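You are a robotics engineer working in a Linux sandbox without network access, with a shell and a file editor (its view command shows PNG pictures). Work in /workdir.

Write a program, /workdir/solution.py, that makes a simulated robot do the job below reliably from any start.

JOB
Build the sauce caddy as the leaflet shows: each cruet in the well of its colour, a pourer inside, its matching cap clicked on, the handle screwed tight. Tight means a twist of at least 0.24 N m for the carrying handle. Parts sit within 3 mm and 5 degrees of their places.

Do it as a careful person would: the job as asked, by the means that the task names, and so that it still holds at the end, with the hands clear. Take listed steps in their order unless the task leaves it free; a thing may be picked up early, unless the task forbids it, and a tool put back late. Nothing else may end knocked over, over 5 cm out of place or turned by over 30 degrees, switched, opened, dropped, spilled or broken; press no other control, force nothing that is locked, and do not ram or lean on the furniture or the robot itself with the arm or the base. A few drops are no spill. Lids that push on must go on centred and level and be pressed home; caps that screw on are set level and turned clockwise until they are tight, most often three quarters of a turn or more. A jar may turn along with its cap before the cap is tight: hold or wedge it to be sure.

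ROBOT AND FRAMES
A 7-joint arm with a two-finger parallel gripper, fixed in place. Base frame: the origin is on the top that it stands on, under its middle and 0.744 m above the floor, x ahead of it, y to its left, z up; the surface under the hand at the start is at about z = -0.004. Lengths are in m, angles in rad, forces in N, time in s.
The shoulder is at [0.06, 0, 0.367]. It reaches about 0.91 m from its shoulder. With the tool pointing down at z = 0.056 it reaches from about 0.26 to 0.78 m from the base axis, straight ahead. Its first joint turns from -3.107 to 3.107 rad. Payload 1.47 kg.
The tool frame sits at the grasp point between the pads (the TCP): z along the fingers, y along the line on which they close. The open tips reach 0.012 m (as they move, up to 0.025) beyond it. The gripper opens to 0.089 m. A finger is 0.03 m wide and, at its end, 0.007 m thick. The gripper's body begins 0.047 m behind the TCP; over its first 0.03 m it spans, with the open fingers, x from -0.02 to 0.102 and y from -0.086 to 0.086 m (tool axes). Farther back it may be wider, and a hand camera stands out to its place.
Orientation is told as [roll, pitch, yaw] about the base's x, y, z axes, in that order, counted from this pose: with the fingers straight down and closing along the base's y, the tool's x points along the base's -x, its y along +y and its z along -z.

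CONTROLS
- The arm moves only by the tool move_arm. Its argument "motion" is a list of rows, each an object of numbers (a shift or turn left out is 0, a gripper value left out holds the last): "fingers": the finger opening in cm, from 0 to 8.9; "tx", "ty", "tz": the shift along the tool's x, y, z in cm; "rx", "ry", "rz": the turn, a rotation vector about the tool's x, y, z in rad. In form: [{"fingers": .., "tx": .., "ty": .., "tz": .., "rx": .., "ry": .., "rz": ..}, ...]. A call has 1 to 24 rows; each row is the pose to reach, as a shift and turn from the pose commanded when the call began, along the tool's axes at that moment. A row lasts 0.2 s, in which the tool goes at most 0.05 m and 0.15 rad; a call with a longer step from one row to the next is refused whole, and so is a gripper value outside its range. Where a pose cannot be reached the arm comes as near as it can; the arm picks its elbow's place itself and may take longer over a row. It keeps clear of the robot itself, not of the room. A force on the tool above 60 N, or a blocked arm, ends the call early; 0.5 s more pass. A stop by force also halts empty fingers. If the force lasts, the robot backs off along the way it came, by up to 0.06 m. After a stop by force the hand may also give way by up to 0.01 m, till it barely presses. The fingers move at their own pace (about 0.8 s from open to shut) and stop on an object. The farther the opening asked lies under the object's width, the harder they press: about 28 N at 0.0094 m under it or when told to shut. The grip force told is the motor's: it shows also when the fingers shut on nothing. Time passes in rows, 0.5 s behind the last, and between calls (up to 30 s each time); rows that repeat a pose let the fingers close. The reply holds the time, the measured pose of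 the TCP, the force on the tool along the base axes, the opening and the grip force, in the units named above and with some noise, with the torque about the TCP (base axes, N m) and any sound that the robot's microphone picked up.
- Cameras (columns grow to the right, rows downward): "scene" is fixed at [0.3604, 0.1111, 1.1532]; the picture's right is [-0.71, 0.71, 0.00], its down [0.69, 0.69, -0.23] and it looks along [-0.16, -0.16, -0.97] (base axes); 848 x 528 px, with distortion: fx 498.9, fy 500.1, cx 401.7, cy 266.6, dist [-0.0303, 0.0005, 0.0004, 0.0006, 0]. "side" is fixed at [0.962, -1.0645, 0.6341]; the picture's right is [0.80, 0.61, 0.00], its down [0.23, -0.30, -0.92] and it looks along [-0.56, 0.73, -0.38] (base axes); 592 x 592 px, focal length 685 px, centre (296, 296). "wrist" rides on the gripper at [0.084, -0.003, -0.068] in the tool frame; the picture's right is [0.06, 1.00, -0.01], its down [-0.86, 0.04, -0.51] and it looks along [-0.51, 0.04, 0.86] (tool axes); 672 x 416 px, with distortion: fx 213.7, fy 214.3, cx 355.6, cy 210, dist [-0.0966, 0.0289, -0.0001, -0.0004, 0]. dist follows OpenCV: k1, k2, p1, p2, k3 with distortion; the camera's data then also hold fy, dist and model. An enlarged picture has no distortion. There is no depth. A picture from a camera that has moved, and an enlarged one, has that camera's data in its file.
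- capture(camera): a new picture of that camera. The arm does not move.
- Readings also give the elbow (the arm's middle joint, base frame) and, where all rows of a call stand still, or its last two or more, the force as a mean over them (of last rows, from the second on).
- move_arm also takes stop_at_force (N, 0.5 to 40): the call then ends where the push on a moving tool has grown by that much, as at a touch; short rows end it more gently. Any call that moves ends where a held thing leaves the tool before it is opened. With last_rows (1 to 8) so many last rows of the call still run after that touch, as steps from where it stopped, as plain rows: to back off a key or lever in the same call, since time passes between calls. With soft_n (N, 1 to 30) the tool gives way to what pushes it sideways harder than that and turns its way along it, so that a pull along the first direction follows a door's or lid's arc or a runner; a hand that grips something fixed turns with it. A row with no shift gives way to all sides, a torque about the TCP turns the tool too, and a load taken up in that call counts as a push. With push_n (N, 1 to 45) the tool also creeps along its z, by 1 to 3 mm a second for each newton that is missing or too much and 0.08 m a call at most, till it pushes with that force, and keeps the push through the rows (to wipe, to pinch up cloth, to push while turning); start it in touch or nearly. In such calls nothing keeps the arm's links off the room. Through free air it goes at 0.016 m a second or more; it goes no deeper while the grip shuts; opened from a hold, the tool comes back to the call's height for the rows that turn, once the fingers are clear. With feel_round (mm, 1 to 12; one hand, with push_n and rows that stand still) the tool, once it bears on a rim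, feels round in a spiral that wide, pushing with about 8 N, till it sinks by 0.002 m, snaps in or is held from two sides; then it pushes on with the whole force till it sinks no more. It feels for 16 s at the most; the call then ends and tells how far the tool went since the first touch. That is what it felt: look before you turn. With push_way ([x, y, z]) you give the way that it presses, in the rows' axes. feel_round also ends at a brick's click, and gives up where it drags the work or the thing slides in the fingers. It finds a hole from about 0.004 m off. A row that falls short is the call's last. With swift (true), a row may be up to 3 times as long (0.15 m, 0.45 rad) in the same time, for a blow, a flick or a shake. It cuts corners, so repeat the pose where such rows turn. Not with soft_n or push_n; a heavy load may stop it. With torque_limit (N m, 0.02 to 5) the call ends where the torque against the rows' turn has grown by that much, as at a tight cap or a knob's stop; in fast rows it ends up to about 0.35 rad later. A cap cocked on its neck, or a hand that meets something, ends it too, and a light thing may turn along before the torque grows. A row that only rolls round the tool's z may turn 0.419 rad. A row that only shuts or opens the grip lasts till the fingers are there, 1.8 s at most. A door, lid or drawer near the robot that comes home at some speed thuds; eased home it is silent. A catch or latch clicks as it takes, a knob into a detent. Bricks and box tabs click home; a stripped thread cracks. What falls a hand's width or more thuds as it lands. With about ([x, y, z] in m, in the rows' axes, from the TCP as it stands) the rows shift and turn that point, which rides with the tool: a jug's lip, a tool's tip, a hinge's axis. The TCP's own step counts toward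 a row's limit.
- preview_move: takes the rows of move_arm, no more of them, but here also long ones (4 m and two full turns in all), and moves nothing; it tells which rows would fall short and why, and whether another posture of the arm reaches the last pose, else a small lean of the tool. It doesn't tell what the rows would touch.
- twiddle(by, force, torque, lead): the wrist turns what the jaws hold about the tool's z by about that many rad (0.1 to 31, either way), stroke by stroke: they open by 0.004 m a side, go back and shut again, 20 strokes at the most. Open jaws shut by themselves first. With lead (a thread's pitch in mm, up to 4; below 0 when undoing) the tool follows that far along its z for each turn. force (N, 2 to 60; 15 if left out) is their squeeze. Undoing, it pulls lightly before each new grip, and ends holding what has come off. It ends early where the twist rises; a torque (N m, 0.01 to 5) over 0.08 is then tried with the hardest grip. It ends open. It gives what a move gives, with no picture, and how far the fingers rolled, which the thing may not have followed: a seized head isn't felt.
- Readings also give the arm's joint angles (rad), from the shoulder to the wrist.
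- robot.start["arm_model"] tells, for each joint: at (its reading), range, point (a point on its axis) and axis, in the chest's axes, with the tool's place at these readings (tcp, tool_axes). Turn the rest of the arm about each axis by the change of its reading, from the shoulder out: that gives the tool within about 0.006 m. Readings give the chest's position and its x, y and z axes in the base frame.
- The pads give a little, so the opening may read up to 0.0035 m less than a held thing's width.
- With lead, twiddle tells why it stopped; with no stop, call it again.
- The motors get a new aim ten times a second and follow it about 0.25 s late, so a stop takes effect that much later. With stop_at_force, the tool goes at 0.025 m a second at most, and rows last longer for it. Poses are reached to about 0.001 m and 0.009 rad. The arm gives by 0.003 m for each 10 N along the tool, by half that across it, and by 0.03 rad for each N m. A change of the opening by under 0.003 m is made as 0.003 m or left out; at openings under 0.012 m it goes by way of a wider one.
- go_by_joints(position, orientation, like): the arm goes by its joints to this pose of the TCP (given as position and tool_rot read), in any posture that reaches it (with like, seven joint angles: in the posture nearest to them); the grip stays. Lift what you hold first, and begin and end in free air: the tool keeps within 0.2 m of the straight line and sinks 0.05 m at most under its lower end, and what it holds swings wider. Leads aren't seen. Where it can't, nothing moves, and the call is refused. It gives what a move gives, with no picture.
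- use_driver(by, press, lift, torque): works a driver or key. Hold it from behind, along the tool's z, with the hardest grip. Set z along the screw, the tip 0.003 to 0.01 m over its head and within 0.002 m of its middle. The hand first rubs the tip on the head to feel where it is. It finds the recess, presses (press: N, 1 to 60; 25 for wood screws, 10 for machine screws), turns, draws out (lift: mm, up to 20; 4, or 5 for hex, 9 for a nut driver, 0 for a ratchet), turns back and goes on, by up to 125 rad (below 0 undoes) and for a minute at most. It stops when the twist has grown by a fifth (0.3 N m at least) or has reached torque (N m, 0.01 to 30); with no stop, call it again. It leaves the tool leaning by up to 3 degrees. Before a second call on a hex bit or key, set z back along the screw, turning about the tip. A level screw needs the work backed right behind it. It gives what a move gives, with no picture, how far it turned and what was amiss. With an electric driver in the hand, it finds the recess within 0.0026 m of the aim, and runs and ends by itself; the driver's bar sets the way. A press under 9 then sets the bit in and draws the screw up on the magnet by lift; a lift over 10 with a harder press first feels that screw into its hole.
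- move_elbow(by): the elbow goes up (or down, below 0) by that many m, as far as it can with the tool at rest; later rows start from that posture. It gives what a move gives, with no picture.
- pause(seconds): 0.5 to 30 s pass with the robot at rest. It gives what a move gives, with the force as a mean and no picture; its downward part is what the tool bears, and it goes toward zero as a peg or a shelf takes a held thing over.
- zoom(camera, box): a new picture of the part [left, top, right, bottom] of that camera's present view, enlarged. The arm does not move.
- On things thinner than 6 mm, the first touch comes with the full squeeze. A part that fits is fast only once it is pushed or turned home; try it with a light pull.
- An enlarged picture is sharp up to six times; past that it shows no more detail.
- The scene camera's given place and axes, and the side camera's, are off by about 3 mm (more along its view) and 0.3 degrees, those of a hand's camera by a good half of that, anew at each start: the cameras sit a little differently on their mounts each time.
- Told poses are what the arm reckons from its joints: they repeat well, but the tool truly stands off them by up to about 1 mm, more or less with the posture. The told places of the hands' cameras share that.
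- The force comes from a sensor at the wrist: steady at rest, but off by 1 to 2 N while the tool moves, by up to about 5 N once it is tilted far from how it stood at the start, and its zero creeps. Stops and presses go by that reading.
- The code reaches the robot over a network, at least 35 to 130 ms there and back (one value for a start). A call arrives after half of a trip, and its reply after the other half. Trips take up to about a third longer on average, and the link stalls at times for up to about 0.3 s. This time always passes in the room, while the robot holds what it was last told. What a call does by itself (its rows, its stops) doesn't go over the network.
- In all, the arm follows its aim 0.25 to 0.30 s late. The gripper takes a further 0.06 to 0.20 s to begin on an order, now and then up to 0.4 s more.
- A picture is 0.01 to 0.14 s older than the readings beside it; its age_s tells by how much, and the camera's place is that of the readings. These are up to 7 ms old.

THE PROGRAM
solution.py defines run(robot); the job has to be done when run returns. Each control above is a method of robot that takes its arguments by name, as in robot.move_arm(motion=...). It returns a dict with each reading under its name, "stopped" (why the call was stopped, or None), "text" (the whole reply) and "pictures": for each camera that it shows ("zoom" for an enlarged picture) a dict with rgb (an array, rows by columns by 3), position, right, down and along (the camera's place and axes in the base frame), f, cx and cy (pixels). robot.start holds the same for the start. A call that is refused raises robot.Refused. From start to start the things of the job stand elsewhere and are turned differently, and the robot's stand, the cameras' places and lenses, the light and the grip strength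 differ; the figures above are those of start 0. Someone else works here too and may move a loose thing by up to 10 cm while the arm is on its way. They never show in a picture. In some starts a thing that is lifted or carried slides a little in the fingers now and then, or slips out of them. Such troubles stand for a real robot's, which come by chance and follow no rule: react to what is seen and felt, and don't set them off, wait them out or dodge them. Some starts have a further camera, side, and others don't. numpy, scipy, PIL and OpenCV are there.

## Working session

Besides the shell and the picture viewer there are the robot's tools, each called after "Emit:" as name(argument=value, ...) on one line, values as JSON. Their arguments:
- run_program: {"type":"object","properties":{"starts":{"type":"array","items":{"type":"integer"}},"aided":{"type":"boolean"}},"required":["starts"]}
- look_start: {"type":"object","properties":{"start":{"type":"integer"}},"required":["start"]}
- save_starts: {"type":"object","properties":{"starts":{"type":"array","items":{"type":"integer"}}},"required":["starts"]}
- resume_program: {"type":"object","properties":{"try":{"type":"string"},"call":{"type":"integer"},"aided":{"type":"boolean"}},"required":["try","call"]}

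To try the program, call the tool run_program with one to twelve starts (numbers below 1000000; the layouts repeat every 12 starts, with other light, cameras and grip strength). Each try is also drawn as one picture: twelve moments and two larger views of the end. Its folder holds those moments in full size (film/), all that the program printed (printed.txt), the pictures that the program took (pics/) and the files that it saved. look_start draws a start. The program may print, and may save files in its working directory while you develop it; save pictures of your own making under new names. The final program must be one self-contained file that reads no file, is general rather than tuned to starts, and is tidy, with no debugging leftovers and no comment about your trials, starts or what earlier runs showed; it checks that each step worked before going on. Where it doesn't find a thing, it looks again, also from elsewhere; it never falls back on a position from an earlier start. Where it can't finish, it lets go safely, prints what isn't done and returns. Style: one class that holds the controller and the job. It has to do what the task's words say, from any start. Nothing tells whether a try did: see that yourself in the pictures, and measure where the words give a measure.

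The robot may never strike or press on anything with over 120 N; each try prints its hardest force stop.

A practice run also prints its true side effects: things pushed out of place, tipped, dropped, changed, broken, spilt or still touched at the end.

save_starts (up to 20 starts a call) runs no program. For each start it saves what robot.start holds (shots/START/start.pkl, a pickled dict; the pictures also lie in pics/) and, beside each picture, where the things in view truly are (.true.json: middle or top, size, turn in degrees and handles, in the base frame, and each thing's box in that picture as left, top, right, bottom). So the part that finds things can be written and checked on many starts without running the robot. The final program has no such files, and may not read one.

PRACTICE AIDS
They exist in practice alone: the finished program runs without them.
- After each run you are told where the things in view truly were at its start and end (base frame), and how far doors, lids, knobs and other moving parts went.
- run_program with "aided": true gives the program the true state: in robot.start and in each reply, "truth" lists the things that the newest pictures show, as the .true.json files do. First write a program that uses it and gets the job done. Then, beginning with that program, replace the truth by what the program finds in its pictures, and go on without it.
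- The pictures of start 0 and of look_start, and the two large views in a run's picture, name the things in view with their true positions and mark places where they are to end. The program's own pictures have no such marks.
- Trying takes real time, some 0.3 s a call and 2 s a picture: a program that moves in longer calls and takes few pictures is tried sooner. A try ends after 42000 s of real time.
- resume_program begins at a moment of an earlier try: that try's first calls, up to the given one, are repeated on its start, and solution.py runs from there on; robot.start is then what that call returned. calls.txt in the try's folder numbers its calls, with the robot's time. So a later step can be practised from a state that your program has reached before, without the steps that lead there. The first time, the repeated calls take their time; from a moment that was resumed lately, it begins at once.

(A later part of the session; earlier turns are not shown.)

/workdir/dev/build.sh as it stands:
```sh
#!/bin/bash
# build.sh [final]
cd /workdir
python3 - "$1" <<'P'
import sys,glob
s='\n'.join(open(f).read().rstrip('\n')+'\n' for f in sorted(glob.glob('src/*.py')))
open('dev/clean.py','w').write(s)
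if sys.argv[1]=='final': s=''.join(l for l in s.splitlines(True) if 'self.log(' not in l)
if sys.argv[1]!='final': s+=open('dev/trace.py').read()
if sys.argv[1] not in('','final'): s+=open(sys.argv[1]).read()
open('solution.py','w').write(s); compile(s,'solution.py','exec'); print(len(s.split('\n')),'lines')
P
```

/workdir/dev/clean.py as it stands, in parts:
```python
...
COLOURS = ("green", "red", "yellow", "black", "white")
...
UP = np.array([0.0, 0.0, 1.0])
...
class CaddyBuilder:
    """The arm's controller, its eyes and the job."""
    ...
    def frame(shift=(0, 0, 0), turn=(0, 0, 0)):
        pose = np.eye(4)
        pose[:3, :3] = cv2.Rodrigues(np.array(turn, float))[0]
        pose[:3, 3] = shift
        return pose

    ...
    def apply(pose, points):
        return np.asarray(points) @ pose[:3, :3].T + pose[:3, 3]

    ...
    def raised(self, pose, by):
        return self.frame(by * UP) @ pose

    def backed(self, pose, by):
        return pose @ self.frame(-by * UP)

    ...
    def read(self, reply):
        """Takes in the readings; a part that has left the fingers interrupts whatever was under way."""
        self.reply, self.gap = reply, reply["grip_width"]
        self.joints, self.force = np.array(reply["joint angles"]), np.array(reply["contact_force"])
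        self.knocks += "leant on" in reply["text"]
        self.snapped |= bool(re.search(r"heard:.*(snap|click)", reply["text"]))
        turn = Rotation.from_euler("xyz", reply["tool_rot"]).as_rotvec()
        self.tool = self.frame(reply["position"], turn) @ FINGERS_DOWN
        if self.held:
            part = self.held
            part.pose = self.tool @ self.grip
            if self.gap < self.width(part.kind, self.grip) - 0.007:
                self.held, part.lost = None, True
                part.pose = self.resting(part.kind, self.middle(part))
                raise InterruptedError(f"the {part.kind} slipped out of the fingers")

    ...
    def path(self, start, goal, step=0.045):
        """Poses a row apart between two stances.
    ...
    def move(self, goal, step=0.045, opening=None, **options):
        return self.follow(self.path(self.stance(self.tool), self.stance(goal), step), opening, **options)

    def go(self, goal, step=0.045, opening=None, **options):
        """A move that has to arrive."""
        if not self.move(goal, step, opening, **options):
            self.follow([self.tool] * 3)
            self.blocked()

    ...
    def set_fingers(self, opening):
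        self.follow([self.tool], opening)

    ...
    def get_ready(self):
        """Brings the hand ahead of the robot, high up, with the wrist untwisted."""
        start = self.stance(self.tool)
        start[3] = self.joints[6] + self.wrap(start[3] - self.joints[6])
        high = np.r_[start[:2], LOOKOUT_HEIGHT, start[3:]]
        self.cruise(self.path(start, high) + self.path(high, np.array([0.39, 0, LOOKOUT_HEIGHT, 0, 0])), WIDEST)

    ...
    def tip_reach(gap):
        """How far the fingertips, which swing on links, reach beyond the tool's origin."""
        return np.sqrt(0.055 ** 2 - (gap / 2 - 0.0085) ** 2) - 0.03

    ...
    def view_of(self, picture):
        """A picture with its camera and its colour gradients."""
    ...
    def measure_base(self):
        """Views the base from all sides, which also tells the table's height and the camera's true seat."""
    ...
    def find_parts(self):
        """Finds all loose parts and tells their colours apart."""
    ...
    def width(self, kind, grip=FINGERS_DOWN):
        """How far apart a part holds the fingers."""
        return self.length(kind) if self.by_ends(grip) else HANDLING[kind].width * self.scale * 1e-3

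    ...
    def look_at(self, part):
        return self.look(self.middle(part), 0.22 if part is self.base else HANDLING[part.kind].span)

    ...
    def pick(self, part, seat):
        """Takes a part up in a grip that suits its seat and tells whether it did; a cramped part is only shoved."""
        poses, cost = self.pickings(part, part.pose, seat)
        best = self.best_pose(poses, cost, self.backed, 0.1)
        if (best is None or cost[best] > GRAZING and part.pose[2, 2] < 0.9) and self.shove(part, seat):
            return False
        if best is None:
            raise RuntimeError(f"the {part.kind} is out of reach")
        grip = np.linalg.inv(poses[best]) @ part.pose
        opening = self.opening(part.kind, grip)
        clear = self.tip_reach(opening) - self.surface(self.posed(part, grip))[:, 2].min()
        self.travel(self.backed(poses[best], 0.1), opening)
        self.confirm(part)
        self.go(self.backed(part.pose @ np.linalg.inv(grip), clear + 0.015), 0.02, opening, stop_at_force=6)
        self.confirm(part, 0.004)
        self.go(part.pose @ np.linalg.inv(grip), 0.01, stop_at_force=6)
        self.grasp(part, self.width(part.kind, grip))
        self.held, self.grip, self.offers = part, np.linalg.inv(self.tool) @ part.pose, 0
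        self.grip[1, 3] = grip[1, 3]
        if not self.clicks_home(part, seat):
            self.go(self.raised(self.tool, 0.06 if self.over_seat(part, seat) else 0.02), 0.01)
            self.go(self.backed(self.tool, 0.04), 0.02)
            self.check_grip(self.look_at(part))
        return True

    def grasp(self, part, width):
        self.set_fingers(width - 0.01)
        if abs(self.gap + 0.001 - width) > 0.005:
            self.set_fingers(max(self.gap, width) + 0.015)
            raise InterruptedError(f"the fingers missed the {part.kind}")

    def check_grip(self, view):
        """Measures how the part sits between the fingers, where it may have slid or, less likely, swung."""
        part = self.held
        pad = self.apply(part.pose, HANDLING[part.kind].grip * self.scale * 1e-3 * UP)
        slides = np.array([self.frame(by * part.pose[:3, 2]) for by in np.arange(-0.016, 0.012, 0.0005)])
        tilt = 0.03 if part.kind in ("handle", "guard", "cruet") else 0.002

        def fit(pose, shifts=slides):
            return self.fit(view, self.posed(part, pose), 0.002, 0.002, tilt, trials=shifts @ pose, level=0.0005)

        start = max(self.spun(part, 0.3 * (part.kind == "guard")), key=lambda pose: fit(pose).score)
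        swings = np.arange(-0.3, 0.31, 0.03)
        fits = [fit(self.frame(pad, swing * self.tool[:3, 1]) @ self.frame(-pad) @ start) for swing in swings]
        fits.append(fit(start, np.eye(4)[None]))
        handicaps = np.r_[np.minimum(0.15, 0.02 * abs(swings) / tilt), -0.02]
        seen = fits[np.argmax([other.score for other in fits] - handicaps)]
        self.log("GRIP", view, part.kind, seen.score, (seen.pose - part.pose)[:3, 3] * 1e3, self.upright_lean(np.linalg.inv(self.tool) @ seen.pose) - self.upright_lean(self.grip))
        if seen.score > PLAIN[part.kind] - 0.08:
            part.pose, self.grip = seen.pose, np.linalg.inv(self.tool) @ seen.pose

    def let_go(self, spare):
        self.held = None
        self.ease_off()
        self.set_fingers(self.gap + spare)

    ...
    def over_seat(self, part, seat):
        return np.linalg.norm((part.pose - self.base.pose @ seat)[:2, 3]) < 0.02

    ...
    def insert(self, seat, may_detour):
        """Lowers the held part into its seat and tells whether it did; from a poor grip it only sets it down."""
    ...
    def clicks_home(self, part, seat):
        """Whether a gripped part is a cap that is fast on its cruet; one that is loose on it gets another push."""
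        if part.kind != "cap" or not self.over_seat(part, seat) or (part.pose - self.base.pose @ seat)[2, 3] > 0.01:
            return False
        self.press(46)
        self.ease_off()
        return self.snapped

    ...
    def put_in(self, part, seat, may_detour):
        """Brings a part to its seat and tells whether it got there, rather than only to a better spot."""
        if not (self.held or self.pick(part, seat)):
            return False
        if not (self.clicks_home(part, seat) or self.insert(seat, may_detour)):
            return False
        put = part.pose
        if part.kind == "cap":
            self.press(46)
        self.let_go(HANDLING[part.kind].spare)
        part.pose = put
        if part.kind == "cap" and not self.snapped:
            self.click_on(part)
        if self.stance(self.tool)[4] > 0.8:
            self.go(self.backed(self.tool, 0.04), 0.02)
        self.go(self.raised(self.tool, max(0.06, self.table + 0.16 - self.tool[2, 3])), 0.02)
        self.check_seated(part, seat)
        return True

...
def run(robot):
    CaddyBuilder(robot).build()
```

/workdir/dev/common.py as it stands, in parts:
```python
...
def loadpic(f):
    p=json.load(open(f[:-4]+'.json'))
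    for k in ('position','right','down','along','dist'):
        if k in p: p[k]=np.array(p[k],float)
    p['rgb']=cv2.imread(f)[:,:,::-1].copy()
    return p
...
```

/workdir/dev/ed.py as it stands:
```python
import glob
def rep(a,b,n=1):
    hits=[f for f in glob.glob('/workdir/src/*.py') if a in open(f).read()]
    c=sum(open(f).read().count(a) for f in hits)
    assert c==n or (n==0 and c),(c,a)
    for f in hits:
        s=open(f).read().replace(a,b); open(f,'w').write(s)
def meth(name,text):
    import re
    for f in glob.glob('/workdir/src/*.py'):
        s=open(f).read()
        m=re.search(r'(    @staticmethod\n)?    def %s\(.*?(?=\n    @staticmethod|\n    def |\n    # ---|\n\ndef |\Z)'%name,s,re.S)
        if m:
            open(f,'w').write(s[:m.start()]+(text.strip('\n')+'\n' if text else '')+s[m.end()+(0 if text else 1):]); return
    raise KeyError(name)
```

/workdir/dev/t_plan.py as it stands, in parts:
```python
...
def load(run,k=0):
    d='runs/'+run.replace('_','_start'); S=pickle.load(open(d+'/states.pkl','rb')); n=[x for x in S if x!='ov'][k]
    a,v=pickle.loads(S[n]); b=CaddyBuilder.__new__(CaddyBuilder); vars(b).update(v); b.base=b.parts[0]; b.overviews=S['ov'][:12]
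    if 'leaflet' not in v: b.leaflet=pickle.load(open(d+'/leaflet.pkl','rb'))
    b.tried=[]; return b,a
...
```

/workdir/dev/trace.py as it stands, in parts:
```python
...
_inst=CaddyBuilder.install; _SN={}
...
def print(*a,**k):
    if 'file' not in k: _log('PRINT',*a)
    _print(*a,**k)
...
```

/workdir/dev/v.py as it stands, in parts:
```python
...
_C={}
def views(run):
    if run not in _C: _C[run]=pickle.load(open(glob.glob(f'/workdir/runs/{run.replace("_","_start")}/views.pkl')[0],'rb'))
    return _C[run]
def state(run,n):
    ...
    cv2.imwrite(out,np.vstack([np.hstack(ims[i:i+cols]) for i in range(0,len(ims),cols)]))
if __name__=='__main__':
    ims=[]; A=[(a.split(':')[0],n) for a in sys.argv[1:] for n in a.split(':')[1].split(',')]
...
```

View /workdir/runs/041_start604806/film.png

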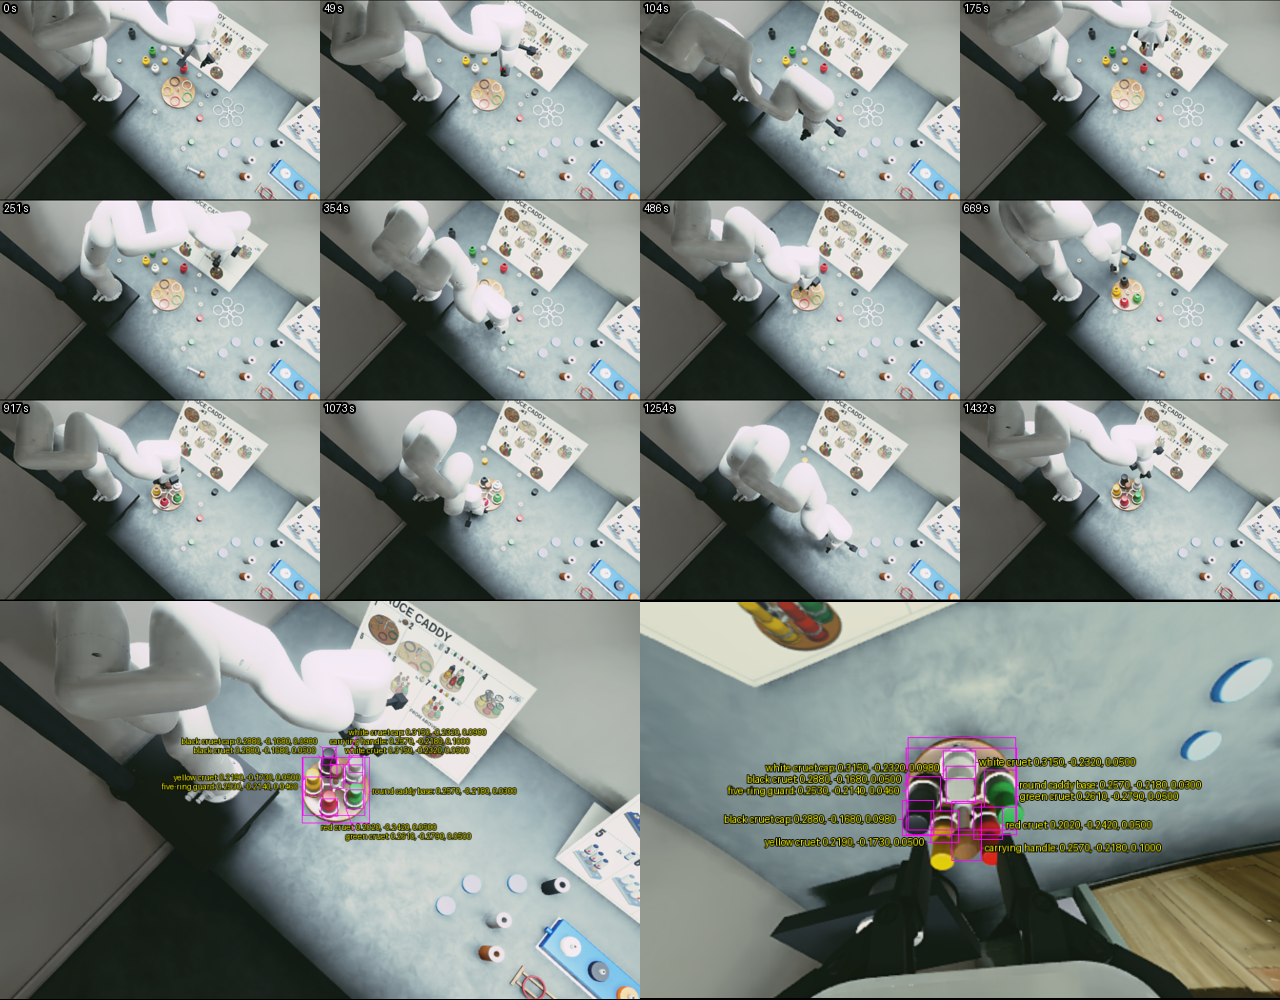

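```bash
cd /workdir && python3 - <<'P'
import json,glob,numpy as np,pickle
# where each close-up looks, at the height of the base
rows=[]
for f in sorted(glob.glob('runs/041_start604806/pics/*_zoom.json'),key=lambda p:int(p.split('/')[-1].split('_')[0])):
    p=json.load(open(f)); rows.append('%s:%d,%d,%d'%(f.split('/')[-1].split('_')[0],*(np.array(p['position'])*1e3)))
print(' '.join(r.split(':')[0] for r in rows))
P
awk '{print $4}' runs/041_start604806/calls.txt | uniq -c | awk '{n+=$1; if ($1>14) print n,$1,$2}'; cat dev/st.sh
```

```text
006 007 012 016 018 021 023 026 030 031 035 040 042 046 048 052 054 059 060 067 068 071 072 077 078 083 084 088 089 099 101 107 112 115 118 120 124 127 130 134 137 143 146 149 153 157 161 166 168 169 171 172 175 176 178 179 184 189 195 202 206 208 214 222 231 237 242 248 254 256 261 270 280 286 291 296 301 303 308 315 316 323 324 331 333 339 345 346 352 353 358 360 365 370 371 377 378 387 389 394 400 401 408 409 419 421 427 437 438 444 445 449 452 457 464 465 471 472 478 480 485 489 490 496 497 507 509 514 524 532 535 539 542 548 550 555 564 565 572 573 579 589 600 610 620 631 641 652 678 679 684 686 692 699 700 706 707 710 712 717 723 724 730 731 738 740 745 751 752 758 759 764 766 771 779 780 786 787 799 801 806 818 819 825 826 831 834 839 843 844 850 851 854 856 861 865 866 872 873 879 881 886 897 898 904 905 910 912 917 922 923 933 934 941 943 948 954 955 963 964
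627 25 move_arm
#!/bin/bash
# st.sh RUN : statistics of a batch
python3 - "$@" <<'P'
import sys,re,glob,numpy as np
S={}
for r in sys.argv[1:]:
  for f in sorted(glob.glob(f'/workdir/runs/{r}*/log.txt')):
    n=f.split('/')[3].replace('start',''); t=open(f).read()
    def add(k,v,c): S.setdefault(k,[]).append((float(v),n+c))
    for c,k,s,z,a in re.findall(r'(#\d+) +SEATED (\w+) (\S+) \[\S+ \S+ (\S+)\] (\S+)',t): add(('seat score',k),s,c); add(('seat dz',k),z,c); add(('seat tilt',k),a,c)
    for c,w,k,z in re.findall(r'(#\d+) +(SHORT|FELT) (\w+) \[\S+ \S+ (\S+)\]',t): add((w,k),z,c)
    for c,k,s in re.findall(r'confirm view(\d+) (\w+) (\S+)',t):
        if float(s)>.22: add(('confirm',k),s,':'+c)
    H={}
    for c,k,s in re.findall(r'fit view(\d+) (\w+) held (\S+)',t): H[c,k]=max(H.get((c,k),0),float(s))
    for (c,k),s in H.items(): add(('held',k),s,':'+c)
    for c,s in re.findall(r'(#\d+) +POSE P.* (\S+)\n',t): add(('cost',''),s,c)
    for c,F in re.findall(r'(#\d+) .*, ([-\d.]+)\] Mz.*heard: snap',t): add(('snapF',''),F,c)
    for c,q in re.findall(r'(#\d+) .* q ([-\d. ]+) ;',t):
        q=list(map(float,q.split()))
        if 3<=int(n.split('_')[1])%12<=8: add(('elbow y (wall)',''),.3*np.sin(q[1])*np.sin(q[0]),c)
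for k in sorted(S):
    v=sorted(S[k]); print(*k,len(v),'med %.2f'%v[len(v)//2][0],*(['min %.2f %s'%v[0]] if k[0] not in('seat tilt','cost','elbow y (wall)') else []),*(['max %.2f %s'%v[-1]] if k[0] not in('confirm','held','seat score') else []))
P
```

```bash
cd /workdir && python3 - <<'P'
import sys; sys.path.insert(0,'dev')
from ed import *
rep("np.arange(-0.016, 0.012, 0.0005)","np.arange(-0.026, 0.012, 0.0005)")
rep('''        if not self.clicks_home(part, seat):
            self.go(self.raised(self.tool, 0.06 if self.over_seat(part, seat) else 0.02), 0.01)
            self.go(self.backed(self.tool, 0.04), 0.02)
            self.check_grip(self.look_at(part))
        return True
''','''        if not self.clicks_home(part, seat):
            self.lift(0.06 if self.over_seat(part, seat) else 0.02)
        return True

    def lift(self, rise):
        """Lifts the gripped part clear; one that slides down to the fingertips is put back for a new grip."""
        part, rest, grip = self.held, self.held.pose, self.grip
        self.move(self.raised(self.tool, rise), 0.01)
        self.move(self.backed(self.tool, 0.04), 0.02)
        self.check_grip(self.look_at(part))
        if self.grip[2, 3] - grip[2, 3] > 0.01 and rest[2, 2] > 0.9:
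            pose = self.frame((rest - part.pose)[:3, 3]) @ self.tool
            self.go(self.raised(pose, 0.01), 0.02, stop_at_force=6)
            self.move(self.raised(pose, -0.006), 0.002, stop_at_force=4)
            self.let_go(0.018)
            part.pose = rest
            raise InterruptedError(f"the {part.kind} slid in the fingers")
''')
rep('''        if not (self.held or self.pick(part, seat)):
            return False
''','''        if self.held:
            self.check_grip(self.look_at(part))
        elif not self.pick(part, seat):
            return False
''')
P
dev/build.sh; grep -h -i "leaves\|left the\|slid" runs/0[23]*/log.txt | grep -v PRINT | sed 's/.*STOP//' | cut -c1-160 | sed 's/row [0-9]*/row N/g' | sort | uniq -c | sort -rn | head -5
cat > dev/t_slide.py <<'P'
import sys; sys.path.insert(0,'dev')
from v import *
import v as V, json, re
from multiprocessing import Pool
def one(run):
    out=[]
    t=open(glob.glob(f'runs/{run.replace("_","_start")}/log.txt')[0]).read()
    for m in re.finditer(r'GRIP view(\d+) (\w+) ([\d.]+) \[(\S+), (\S+), (\S+)\] (\S+)',t):
        b,v=state(run,int(m[1])); L=[]; b.log=lambda *a:L.append(a); b.check_grip(v)
        out.append((run,m[1],m[2],float(m[3]),float(m[6]),round(L[0][3],2),round(L[0][4][2],1)))
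    V._C.clear(); return out
if __name__=='__main__':
    st=pickle.load(open('shots/604804/start.pkl','rb'))
    b=CaddyBuilder(SimpleNamespace(start=st,Refused=Exception)); b.log=lambda *a:print(a[2:])
    mount=np.linalg.inv(b.tool)@b.first_view.told
    for n in (210,218,362):
        p=loadpic(f'runs/041_start604804/pics/{n}_zoom.png')
        told=np.eye(4); told[:3]=np.column_stack([p[k] for k in('right','down','along','position')])
        b.tool=told@np.linalg.inv(mount); b.gap=.0415; b.scale=1.035
        v=b.view_of(p); tip=b.apply(b.tool,(0.0036*(n<300),0,b.tip_reach(.043)))
        b.held=SimpleNamespace(kind='cruet',pose=b.frame(tip-(.029+.002*(n<300))*UP)); b.grip=np.linalg.inv(b.tool)@b.held.pose; b.check_grip(v)
    runs=[d.split('/')[1].replace('start','') for d in glob.glob('runs/03[03]_*/views.pkl')]
    with Pool(6) as P: R=sum(P.map(one,runs),[])
    print(len(R),[r for r in R if abs(r[4]-r[6])>1])
P
time python3 dev/t_slide.py
```

```text
1795 lines
     22  stopped in row N: the held thing left the tool; the commanded pose is now the measured one
     10  heard: thud | stopped in row N: the held thing left the tool; the commanded pose is now the measured one
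      4  heard: thud, thud | stopped in row N: the held thing left the tool; the commanded pose is now the measured one
('cruet', 0.5110636152480718, array([  3.923,  -1.86 , -16.933]), np.float64(-0.09483103834215473))
('cruet', 0.44861209306632965, array([  3.255,   1.438, -17.074]), np.float64(-0.07811696346658159))
('cruet', 0.4334014399381011, array([ -1.657,  -0.474, -18.568]), np.float64(-0.01110437689101374))
428 []
real	1m13.176s
user	2m23.159s
sys	0m0.404s
```

```bash
cd /workdir && grep -B8 -A14 "GRIP view45 cruet 0.25" runs/030_start7208/log.txt | cut -c1-200; python3 dev/v.py 030_7208:44r,45r,46r,47r
```

```text
 230.2 #134   . go_by_joints  P[0.263, -0.063, 0.14, -0.417, -0.201] g57.3 F [0.2, -0.1, 0.5] Mz 0.01 q -0.4 -0.3 0.1 3.0 -0.0 0.7 -0.3 ;  
 231.2 #135   confirm view43 cruet 0.73 shown 1.00 d [-2.4, 0.0, -0.1] yaw 0.000
 231.2 #136   . m3 {'stop_at_force': 6} P[0.253, -0.062, 0.098, -0.427, -0.197] g57.3 F [0.0, -0.1, 0.6] Mz 0.00 q -0.4 -0.1 0.1 3.0 -0.1 0.5 -0.3 ;  
 233.7 #137   confirm view44 cruet 0.61 shown 1.00 d [-1.0, -0.2, -0.4] yaw 0.000
 233.7 #138   . m6 {'stop_at_force': 6} P[0.241, -0.065, 0.042, -0.46, -0.195] g57.3 F [0.0, -0.1, 0.6] Mz 0.01 q -0.4 0.2 -0.0 3.0 -0.7 0.2 0.1 ;  
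 236.7 #139   . m1  P[0.24, -0.065, 0.042, -0.461, -0.201] g39.6 F [0.4, -0.3, 1.1] Mz 0.00 q -0.4 0.2 -0.0 3.0 -0.6 0.2 0.1 ;  
 237.9 #140   . m3  P[0.24, -0.065, 0.061, -0.462, -0.201] g39.6 F [0.3, -0.2, -0.1] Mz -0.01 q -0.5 0.1 0.1 3.0 -0.4 0.3 -0.1 ;  
 239.1 #141   . m3  P[0.248, -0.064, 0.101, -0.44, -0.201] g37.3 F [0.3, -0.2, 0.4] Mz 0.00 q -0.4 -0.2 0.2 3.0 -0.1 0.5 -0.3 ;  
 240.3 #142   GRIP view45 cruet 0.2502 [-0.4141, 0.4275, -16.7435] 0.007
 240.3 #142  > insert P[0.017, -0.052, 0.017, 0.879, 3.142] True
 240.3 #143   POSE P[0.313, -0.323, 0.06, 0.0, -0.201] cost 1.8452 1.8452
 240.3 #144   . m2  P[0.248, -0.064, 0.107, -0.439, -0.201] g29.9 F [-0.1, -0.1, 0.2] Mz 0.01 q -0.4 -0.2 0.2 3.0 -0.1 0.5 -0.3 ; STOP stopped in row 1: the held thing left the tool; the commanded pos
 241.5 #144  PRINT Trying again: the cruet slipped out of the fingers.
 241.5 #144  > back_off
 241.5 #145   . m4  P[0.256, -0.067, 0.177, -0.44, -0.199] g29.9 F [0.3, 0.0, 0.2] Mz 0.00 q -0.4 -0.5 0.1 3.0 -0.0 0.9 -0.4 ;  
 242.9 #145  > search cruet/yellow@[248.8, -63.5, -10.5]
 242.9 #146   . m10  P[0.326, -0.086, 0.208, -1.377, -0.002] g88.8 F [-0.1, 0.1, 0.2] Mz 0.01 q -0.2 -0.5 -0.2 2.9 -0.1 0.8 -1.3 ;  
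 245.5 #147   . m9  P[0.356, -0.093, 0.239, -2.398, -0.002] g88.8 F [0.0, 0.1, 0.5] Mz 0.01 q 0.1 -0.5 -0.4 2.7 -0.2 0.9 -2.2 ;  
 247.9 #148   . go_by_joints  P[0.356, -0.093, 0.24, -2.395, -0.002] g88.8 F [-0.1, -0.1, 0.4] Mz 0.00 q -0.2 -0.4 -0.1 2.7 -0.1 0.8 -2.3 ;  
 249.0 #150   . m14  P[0.355, -0.094, 0.24, -0.803, -0.002] g88.8 F [0.2, 0.4, 0.2] Mz 0.01 q -0.5 -0.4 0.1 2.7 0.1 0.9 -0.9 ;  
 252.5 #152   . m14  P[0.356, -0.093, 0.24, 0.802, 0.002] g88.8 F [0.4, -0.2, 0.4] Mz 0.00 q -0.8 -0.5 0.5 2.7 0.3 0.9 0.6 ;  
 256.1 #153   . go_by_joints  P[0.356, -0.093, 0.24, 0.8, 0.002] g88.8 F [0.0, -0.1, 0.2] Mz 0.00 q -0.5 -0.4 0.2 2.7 0.1 0.8 0.7 ;  
 257.2 #155   . m14  P[0.356, -0.094, 0.24, 2.4, 0.0] g88.8 F [0.1, -0.2, 0.6] Mz 0.01 q -0.8 -0.5 0.5 2.7 0.3 0.9 2.2 ;  
```

View /tmp/v.png

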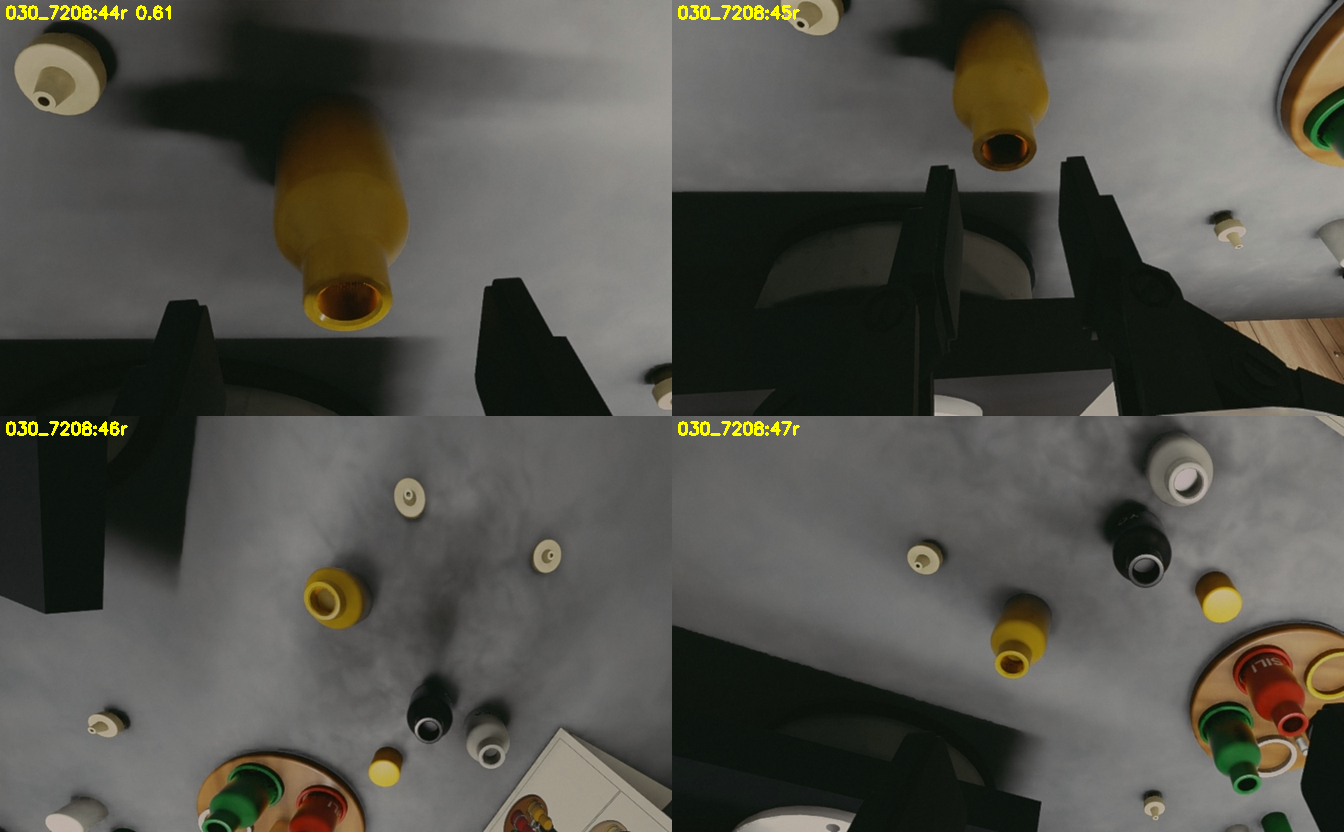

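```bash
cd /workdir && cat > dev/t_putback.py <<'P'

def _run(robot):
    b=CaddyBuilder(robot); b.get_ready(); b.measure_base(); b.find_parts()
    lf=b.lift; DONE=set()
    def lift(rise):
        p=b.held
        if p.kind=='cruet' and p.colour not in DONE:
            DONE.add(p.colour); rest=p.pose; b.held=None; b.set_fingers(b.gap+.012); b.go(b.raised(b.tool,.018),.01); b.set_fingers(b.width('cruet')-.01); b.held=p; p.pose=rest; rise=.002
        lf(rise)
    b.lift=lift
    for c in COLOURS: _inst(b,'cruet',c)
P
dev/build.sh dev/t_putback.py
```

```text
1806 lines
```

Emit:
run_program(starts=[604804,604809])

```text
start 604804: the program ran to its end; ended at 395 s after 271 calls; force stops 0; side effects: none; picture: runs/045_start604804/film.png
truly, at the start (base frame, m): round caddy base middle [0.303, -0.292, 0.03], turned -99.0 degrees; steel sleeve middle [0.089, -0.513, 0.005], turned -5.0 degrees; five-ring guard middle [0.397, -0.59, 0.0], turned 6.0 degrees; white cruet middle [0.251, -0.433, 0.031], turned 65.0 degrees; pourer middle [0.207, -0.558, 0.006], turned -147.0 degrees; black cruet middle [0.275, -0.018, 0.031], turned 98.0 degrees; pourer middle [0.155, -0.204, 0.006], turned 141.0 degrees; yellow cruet middle [0.339, 0.081, 0.031], turned -119.0 degrees; pourer middle [0.413, 0.067, 0.006], turned -86.0 degrees; red cruet middle [0.35, -0.13, 0.031], turned 174.0 degrees; pourer middle [0.371, -0.475, 0.006], turned -15.0 degrees; green cruet middle [0.184, -0.056, 0.031], turned -116.0 degrees; pourer middle [0.144, -0.452, 0.006], turned 26.0 degrees; carrying handle middle [-0.028, -0.569, 0.008], turned 156.0 degrees; white cruet cap middle [0.108, -0.366, 0.008], turned -113.0 degrees; black cruet cap middle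 [0.423, -0.064, 0.008], turned -51.0 degrees
truly, at the end (base frame, m): round caddy base middle [0.303, -0.292, 0.03], turned -99.0 degrees; steel sleeve middle [0.089, -0.513, 0.005], turned -5.0 degrees; five-ring guard middle [0.397, -0.59, 0.0], turned 6.0 degrees; white cruet middle [0.362, -0.301, 0.049], turned 47.0 degrees; pourer middle [0.207, -0.558, 0.006], turned -147.0 degrees; black cruet middle [0.33, -0.238, 0.049], turned 124.0 degrees; pourer middle [0.155, -0.204, 0.006], turned 141.0 degrees; yellow cruet middle [0.26, -0.249, 0.049], turned 3.0 degrees; pourer middle [0.413, 0.067, 0.006], turned -86.0 degrees; red cruet middle [0.249, -0.319, 0.049], turned 96.0 degrees; pourer middle [0.371, -0.475, 0.006], turned -15.0 degrees; green cruet middle [0.312, -0.352, 0.049], turned -150.0 degrees; pourer middle [0.144, -0.452, 0.006], turned 26.0 degrees; carrying handle middle [-0.028, -0.569, 0.008], turned 156.0 degrees; white cruet cap middle [0.108, -0.366, 0.008], turned -113.0 degrees; black cruet cap middle [0.423, -0.064, 0.008], turned -51.0 degrees
Trying again: the cruet slid in the fingers.
Trying again: the cruet slid in the fingers.
Trying again: the cruet slid in the fingers.
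Trying again: the cruet slid in the fingers.
Trying again: the cruet slid in the fingers.

start 604809: the program ran to its end; ended at 414 s after 292 calls; force stops 0; side effects: none; picture: runs/045_start604809/film.png
truly, at the start (base frame, m): round caddy base middle [0.31, 0.123, 0.038], turned -32.0 degrees; steel sleeve middle [0.158, 0.064, 0.012], turned 101.0 degrees; five-ring guard middle [0.534, -0.042, 0.007], turned -32.0 degrees; white cruet middle [0.27, 0.349, 0.039], turned -29.0 degrees; pourer middle [0.497, -0.255, 0.014], turned 154.0 degrees; black cruet middle [0.178, 0.16, 0.039], turned 105.0 degrees; pourer middle [-0.044, 0.376, 0.014], turned -70.0 degrees; yellow cruet middle [0.17, 0.38, 0.039], turned -46.0 degrees; pourer middle [0.4, -0.171, 0.014], turned -14.0 degrees; red cruet middle [0.214, -0.171, 0.039], turned 69.0 degrees; pourer middle [0.161, 0.433, 0.014], turned 152.0 degrees; green cruet middle [0.157, 0.266, 0.039], turned -118.0 degrees; pourer middle [0.437, 0.204, 0.014], turned -41.0 degrees; carrying handle middle [0.23, -0.055, 0.016], turned -31.0 degrees; white cruet cap middle [0.493, -0.172, 0.016], turned -72.0 degrees; black cruet cap middle [0.211, 0.232, 0.016], turned -75.0 degrees
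truly, at the end (base frame, m): round caddy base middle [0.31, 0.123, 0.038], turned -32.0 degrees; steel sleeve middle [0.158, 0.064, 0.012], turned 101.0 degrees; five-ring guard middle [0.534, -0.042, 0.007], turned -32.0 degrees; white cruet middle [0.342, 0.176, 0.058], turned -83.0 degrees; pourer middle [0.497, -0.255, 0.014], turned 154.0 degrees; black cruet middle [0.271, 0.17, 0.058], turned -175.0 degrees; pourer middle [-0.044, 0.376, 0.014], turned -70.0 degrees; yellow cruet middle [0.253, 0.1, 0.058], turned 11.0 degrees; pourer middle [0.4, -0.171, 0.014], turned -14.0 degrees; red cruet middle [0.316, 0.063, 0.058], turned 139.0 degrees; pourer middle [0.161, 0.433, 0.014], turned 152.0 degrees; green cruet middle [0.371, 0.109, 0.058], turned 19.0 degrees; pourer middle [0.437, 0.204, 0.014], turned -41.0 degrees; carrying handle middle [0.23, -0.055, 0.016], turned -31.0 degrees; white cruet cap middle [0.493, -0.172, 0.016], turned -72.0 degrees; black cruet cap middle [0.211, 0.232, 0.016], turned -75.0 degrees
Trying again: the cruet slid in the fingers.
Trying again: the cruet slid in the fingers.
Trying again: the cruet slid in the fingers.
Trying again: the cruet slid in the fingers.
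Trying again: the cruet slid in the fingers.
```

```bash
cd /workdir && grep -h "GRIP.*cruet" runs/045*/log.txt | awk '{gsub(/[\[\],]/,""); if ($9<-7) printf "%.2f %.0f; ",$6,$9}'; echo; grep -h -A12 "slid in the" runs/045*/log.txt | grep confirm | cut -c1-100 | head -20; dev/build.sh; rm -f runs/0[012]*/views.pkl; df -h /workdir | tail -1
```

```text
0.66 -17; 0.72 -18; 0.75 -18; 0.70 -18; 0.68 -18; 0.70 -7; 0.66 -18; 0.62 -19; 0.67 -19; 0.54 -17; 0.67 -18; 
 135.6 #75   confirm view25 cruet 0.72 shown 1.00 d [2.8, -1.1, 0.8] yaw 0.000
 137.8 #77   confirm view26 cruet 0.67 shown 1.00 d [-0.7, 0.3, -0.5] yaw 0.000
 190.0 #116   confirm view35 cruet 0.71 shown 1.00 d [0.9, -0.9, 0.3] yaw 0.000
 192.2 #118   confirm view36 cruet 0.69 shown 1.00 d [0.2, -0.2, 0.3] yaw 0.000
 244.9 #158   confirm view45 cruet 0.74 shown 1.00 d [-0.2, 0.1, -0.5] yaw 0.000
 247.2 #160   confirm view46 cruet 0.70 shown 1.00 d [-0.2, 0.5, -0.2] yaw 0.000
 309.3 #207   confirm view55 cruet 0.71 shown 1.00 d [0.5, -0.4, -0.0] yaw 0.000
 311.6 #209   confirm view56 cruet 0.69 shown 1.00 d [-0.2, 0.1, 0.4] yaw 0.000
 371.0 #252   confirm view65 cruet 0.67 shown 1.00 d [-0.2, -0.3, -0.9] yaw 0.000
 373.3 #254   confirm view66 cruet 0.69 shown 1.00 d [-0.1, 0.2, 0.1] yaw 0.000
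 147.1 #81   confirm view25 cruet 0.71 shown 1.00 d [1.1, 0.3, -0.3] yaw 0.000
 149.4 #83   confirm view26 cruet 0.68 shown 1.00 d [-0.1, 0.3, 0.4] yaw 0.000
 215.6 #131   confirm view35 cruet 0.69 shown 1.00 d [-0.8, -0.1, -1.1] yaw 0.000
 217.9 #133   confirm view36 cruet 0.67 shown 1.00 d [-0.2, 0.0, 0.2] yaw 0.000
 273.8 #177   confirm view45 cruet 0.69 shown 1.00 d [0.5, -1.0, -0.6] yaw 0.000
 276.1 #179   confirm view46 cruet 0.73 shown 1.00 d [0.1, -0.1, 0.3] yaw 0.000
 334.7 #231   confirm view55 cruet 0.63 shown 1.00 d [-0.1, 0.7, -0.1] yaw 0.000
 389.5 #272   confirm view65 cruet 0.70 shown 1.00 d [0.3, 0.8, -0.2] yaw 0.000
 391.7 #274   confirm view66 cruet 0.73 shown 1.00 d [0.1, -0.2, 0.1] yaw 0.000
1795 lines
/dev/vda        252G   14G   68G  17% /
```

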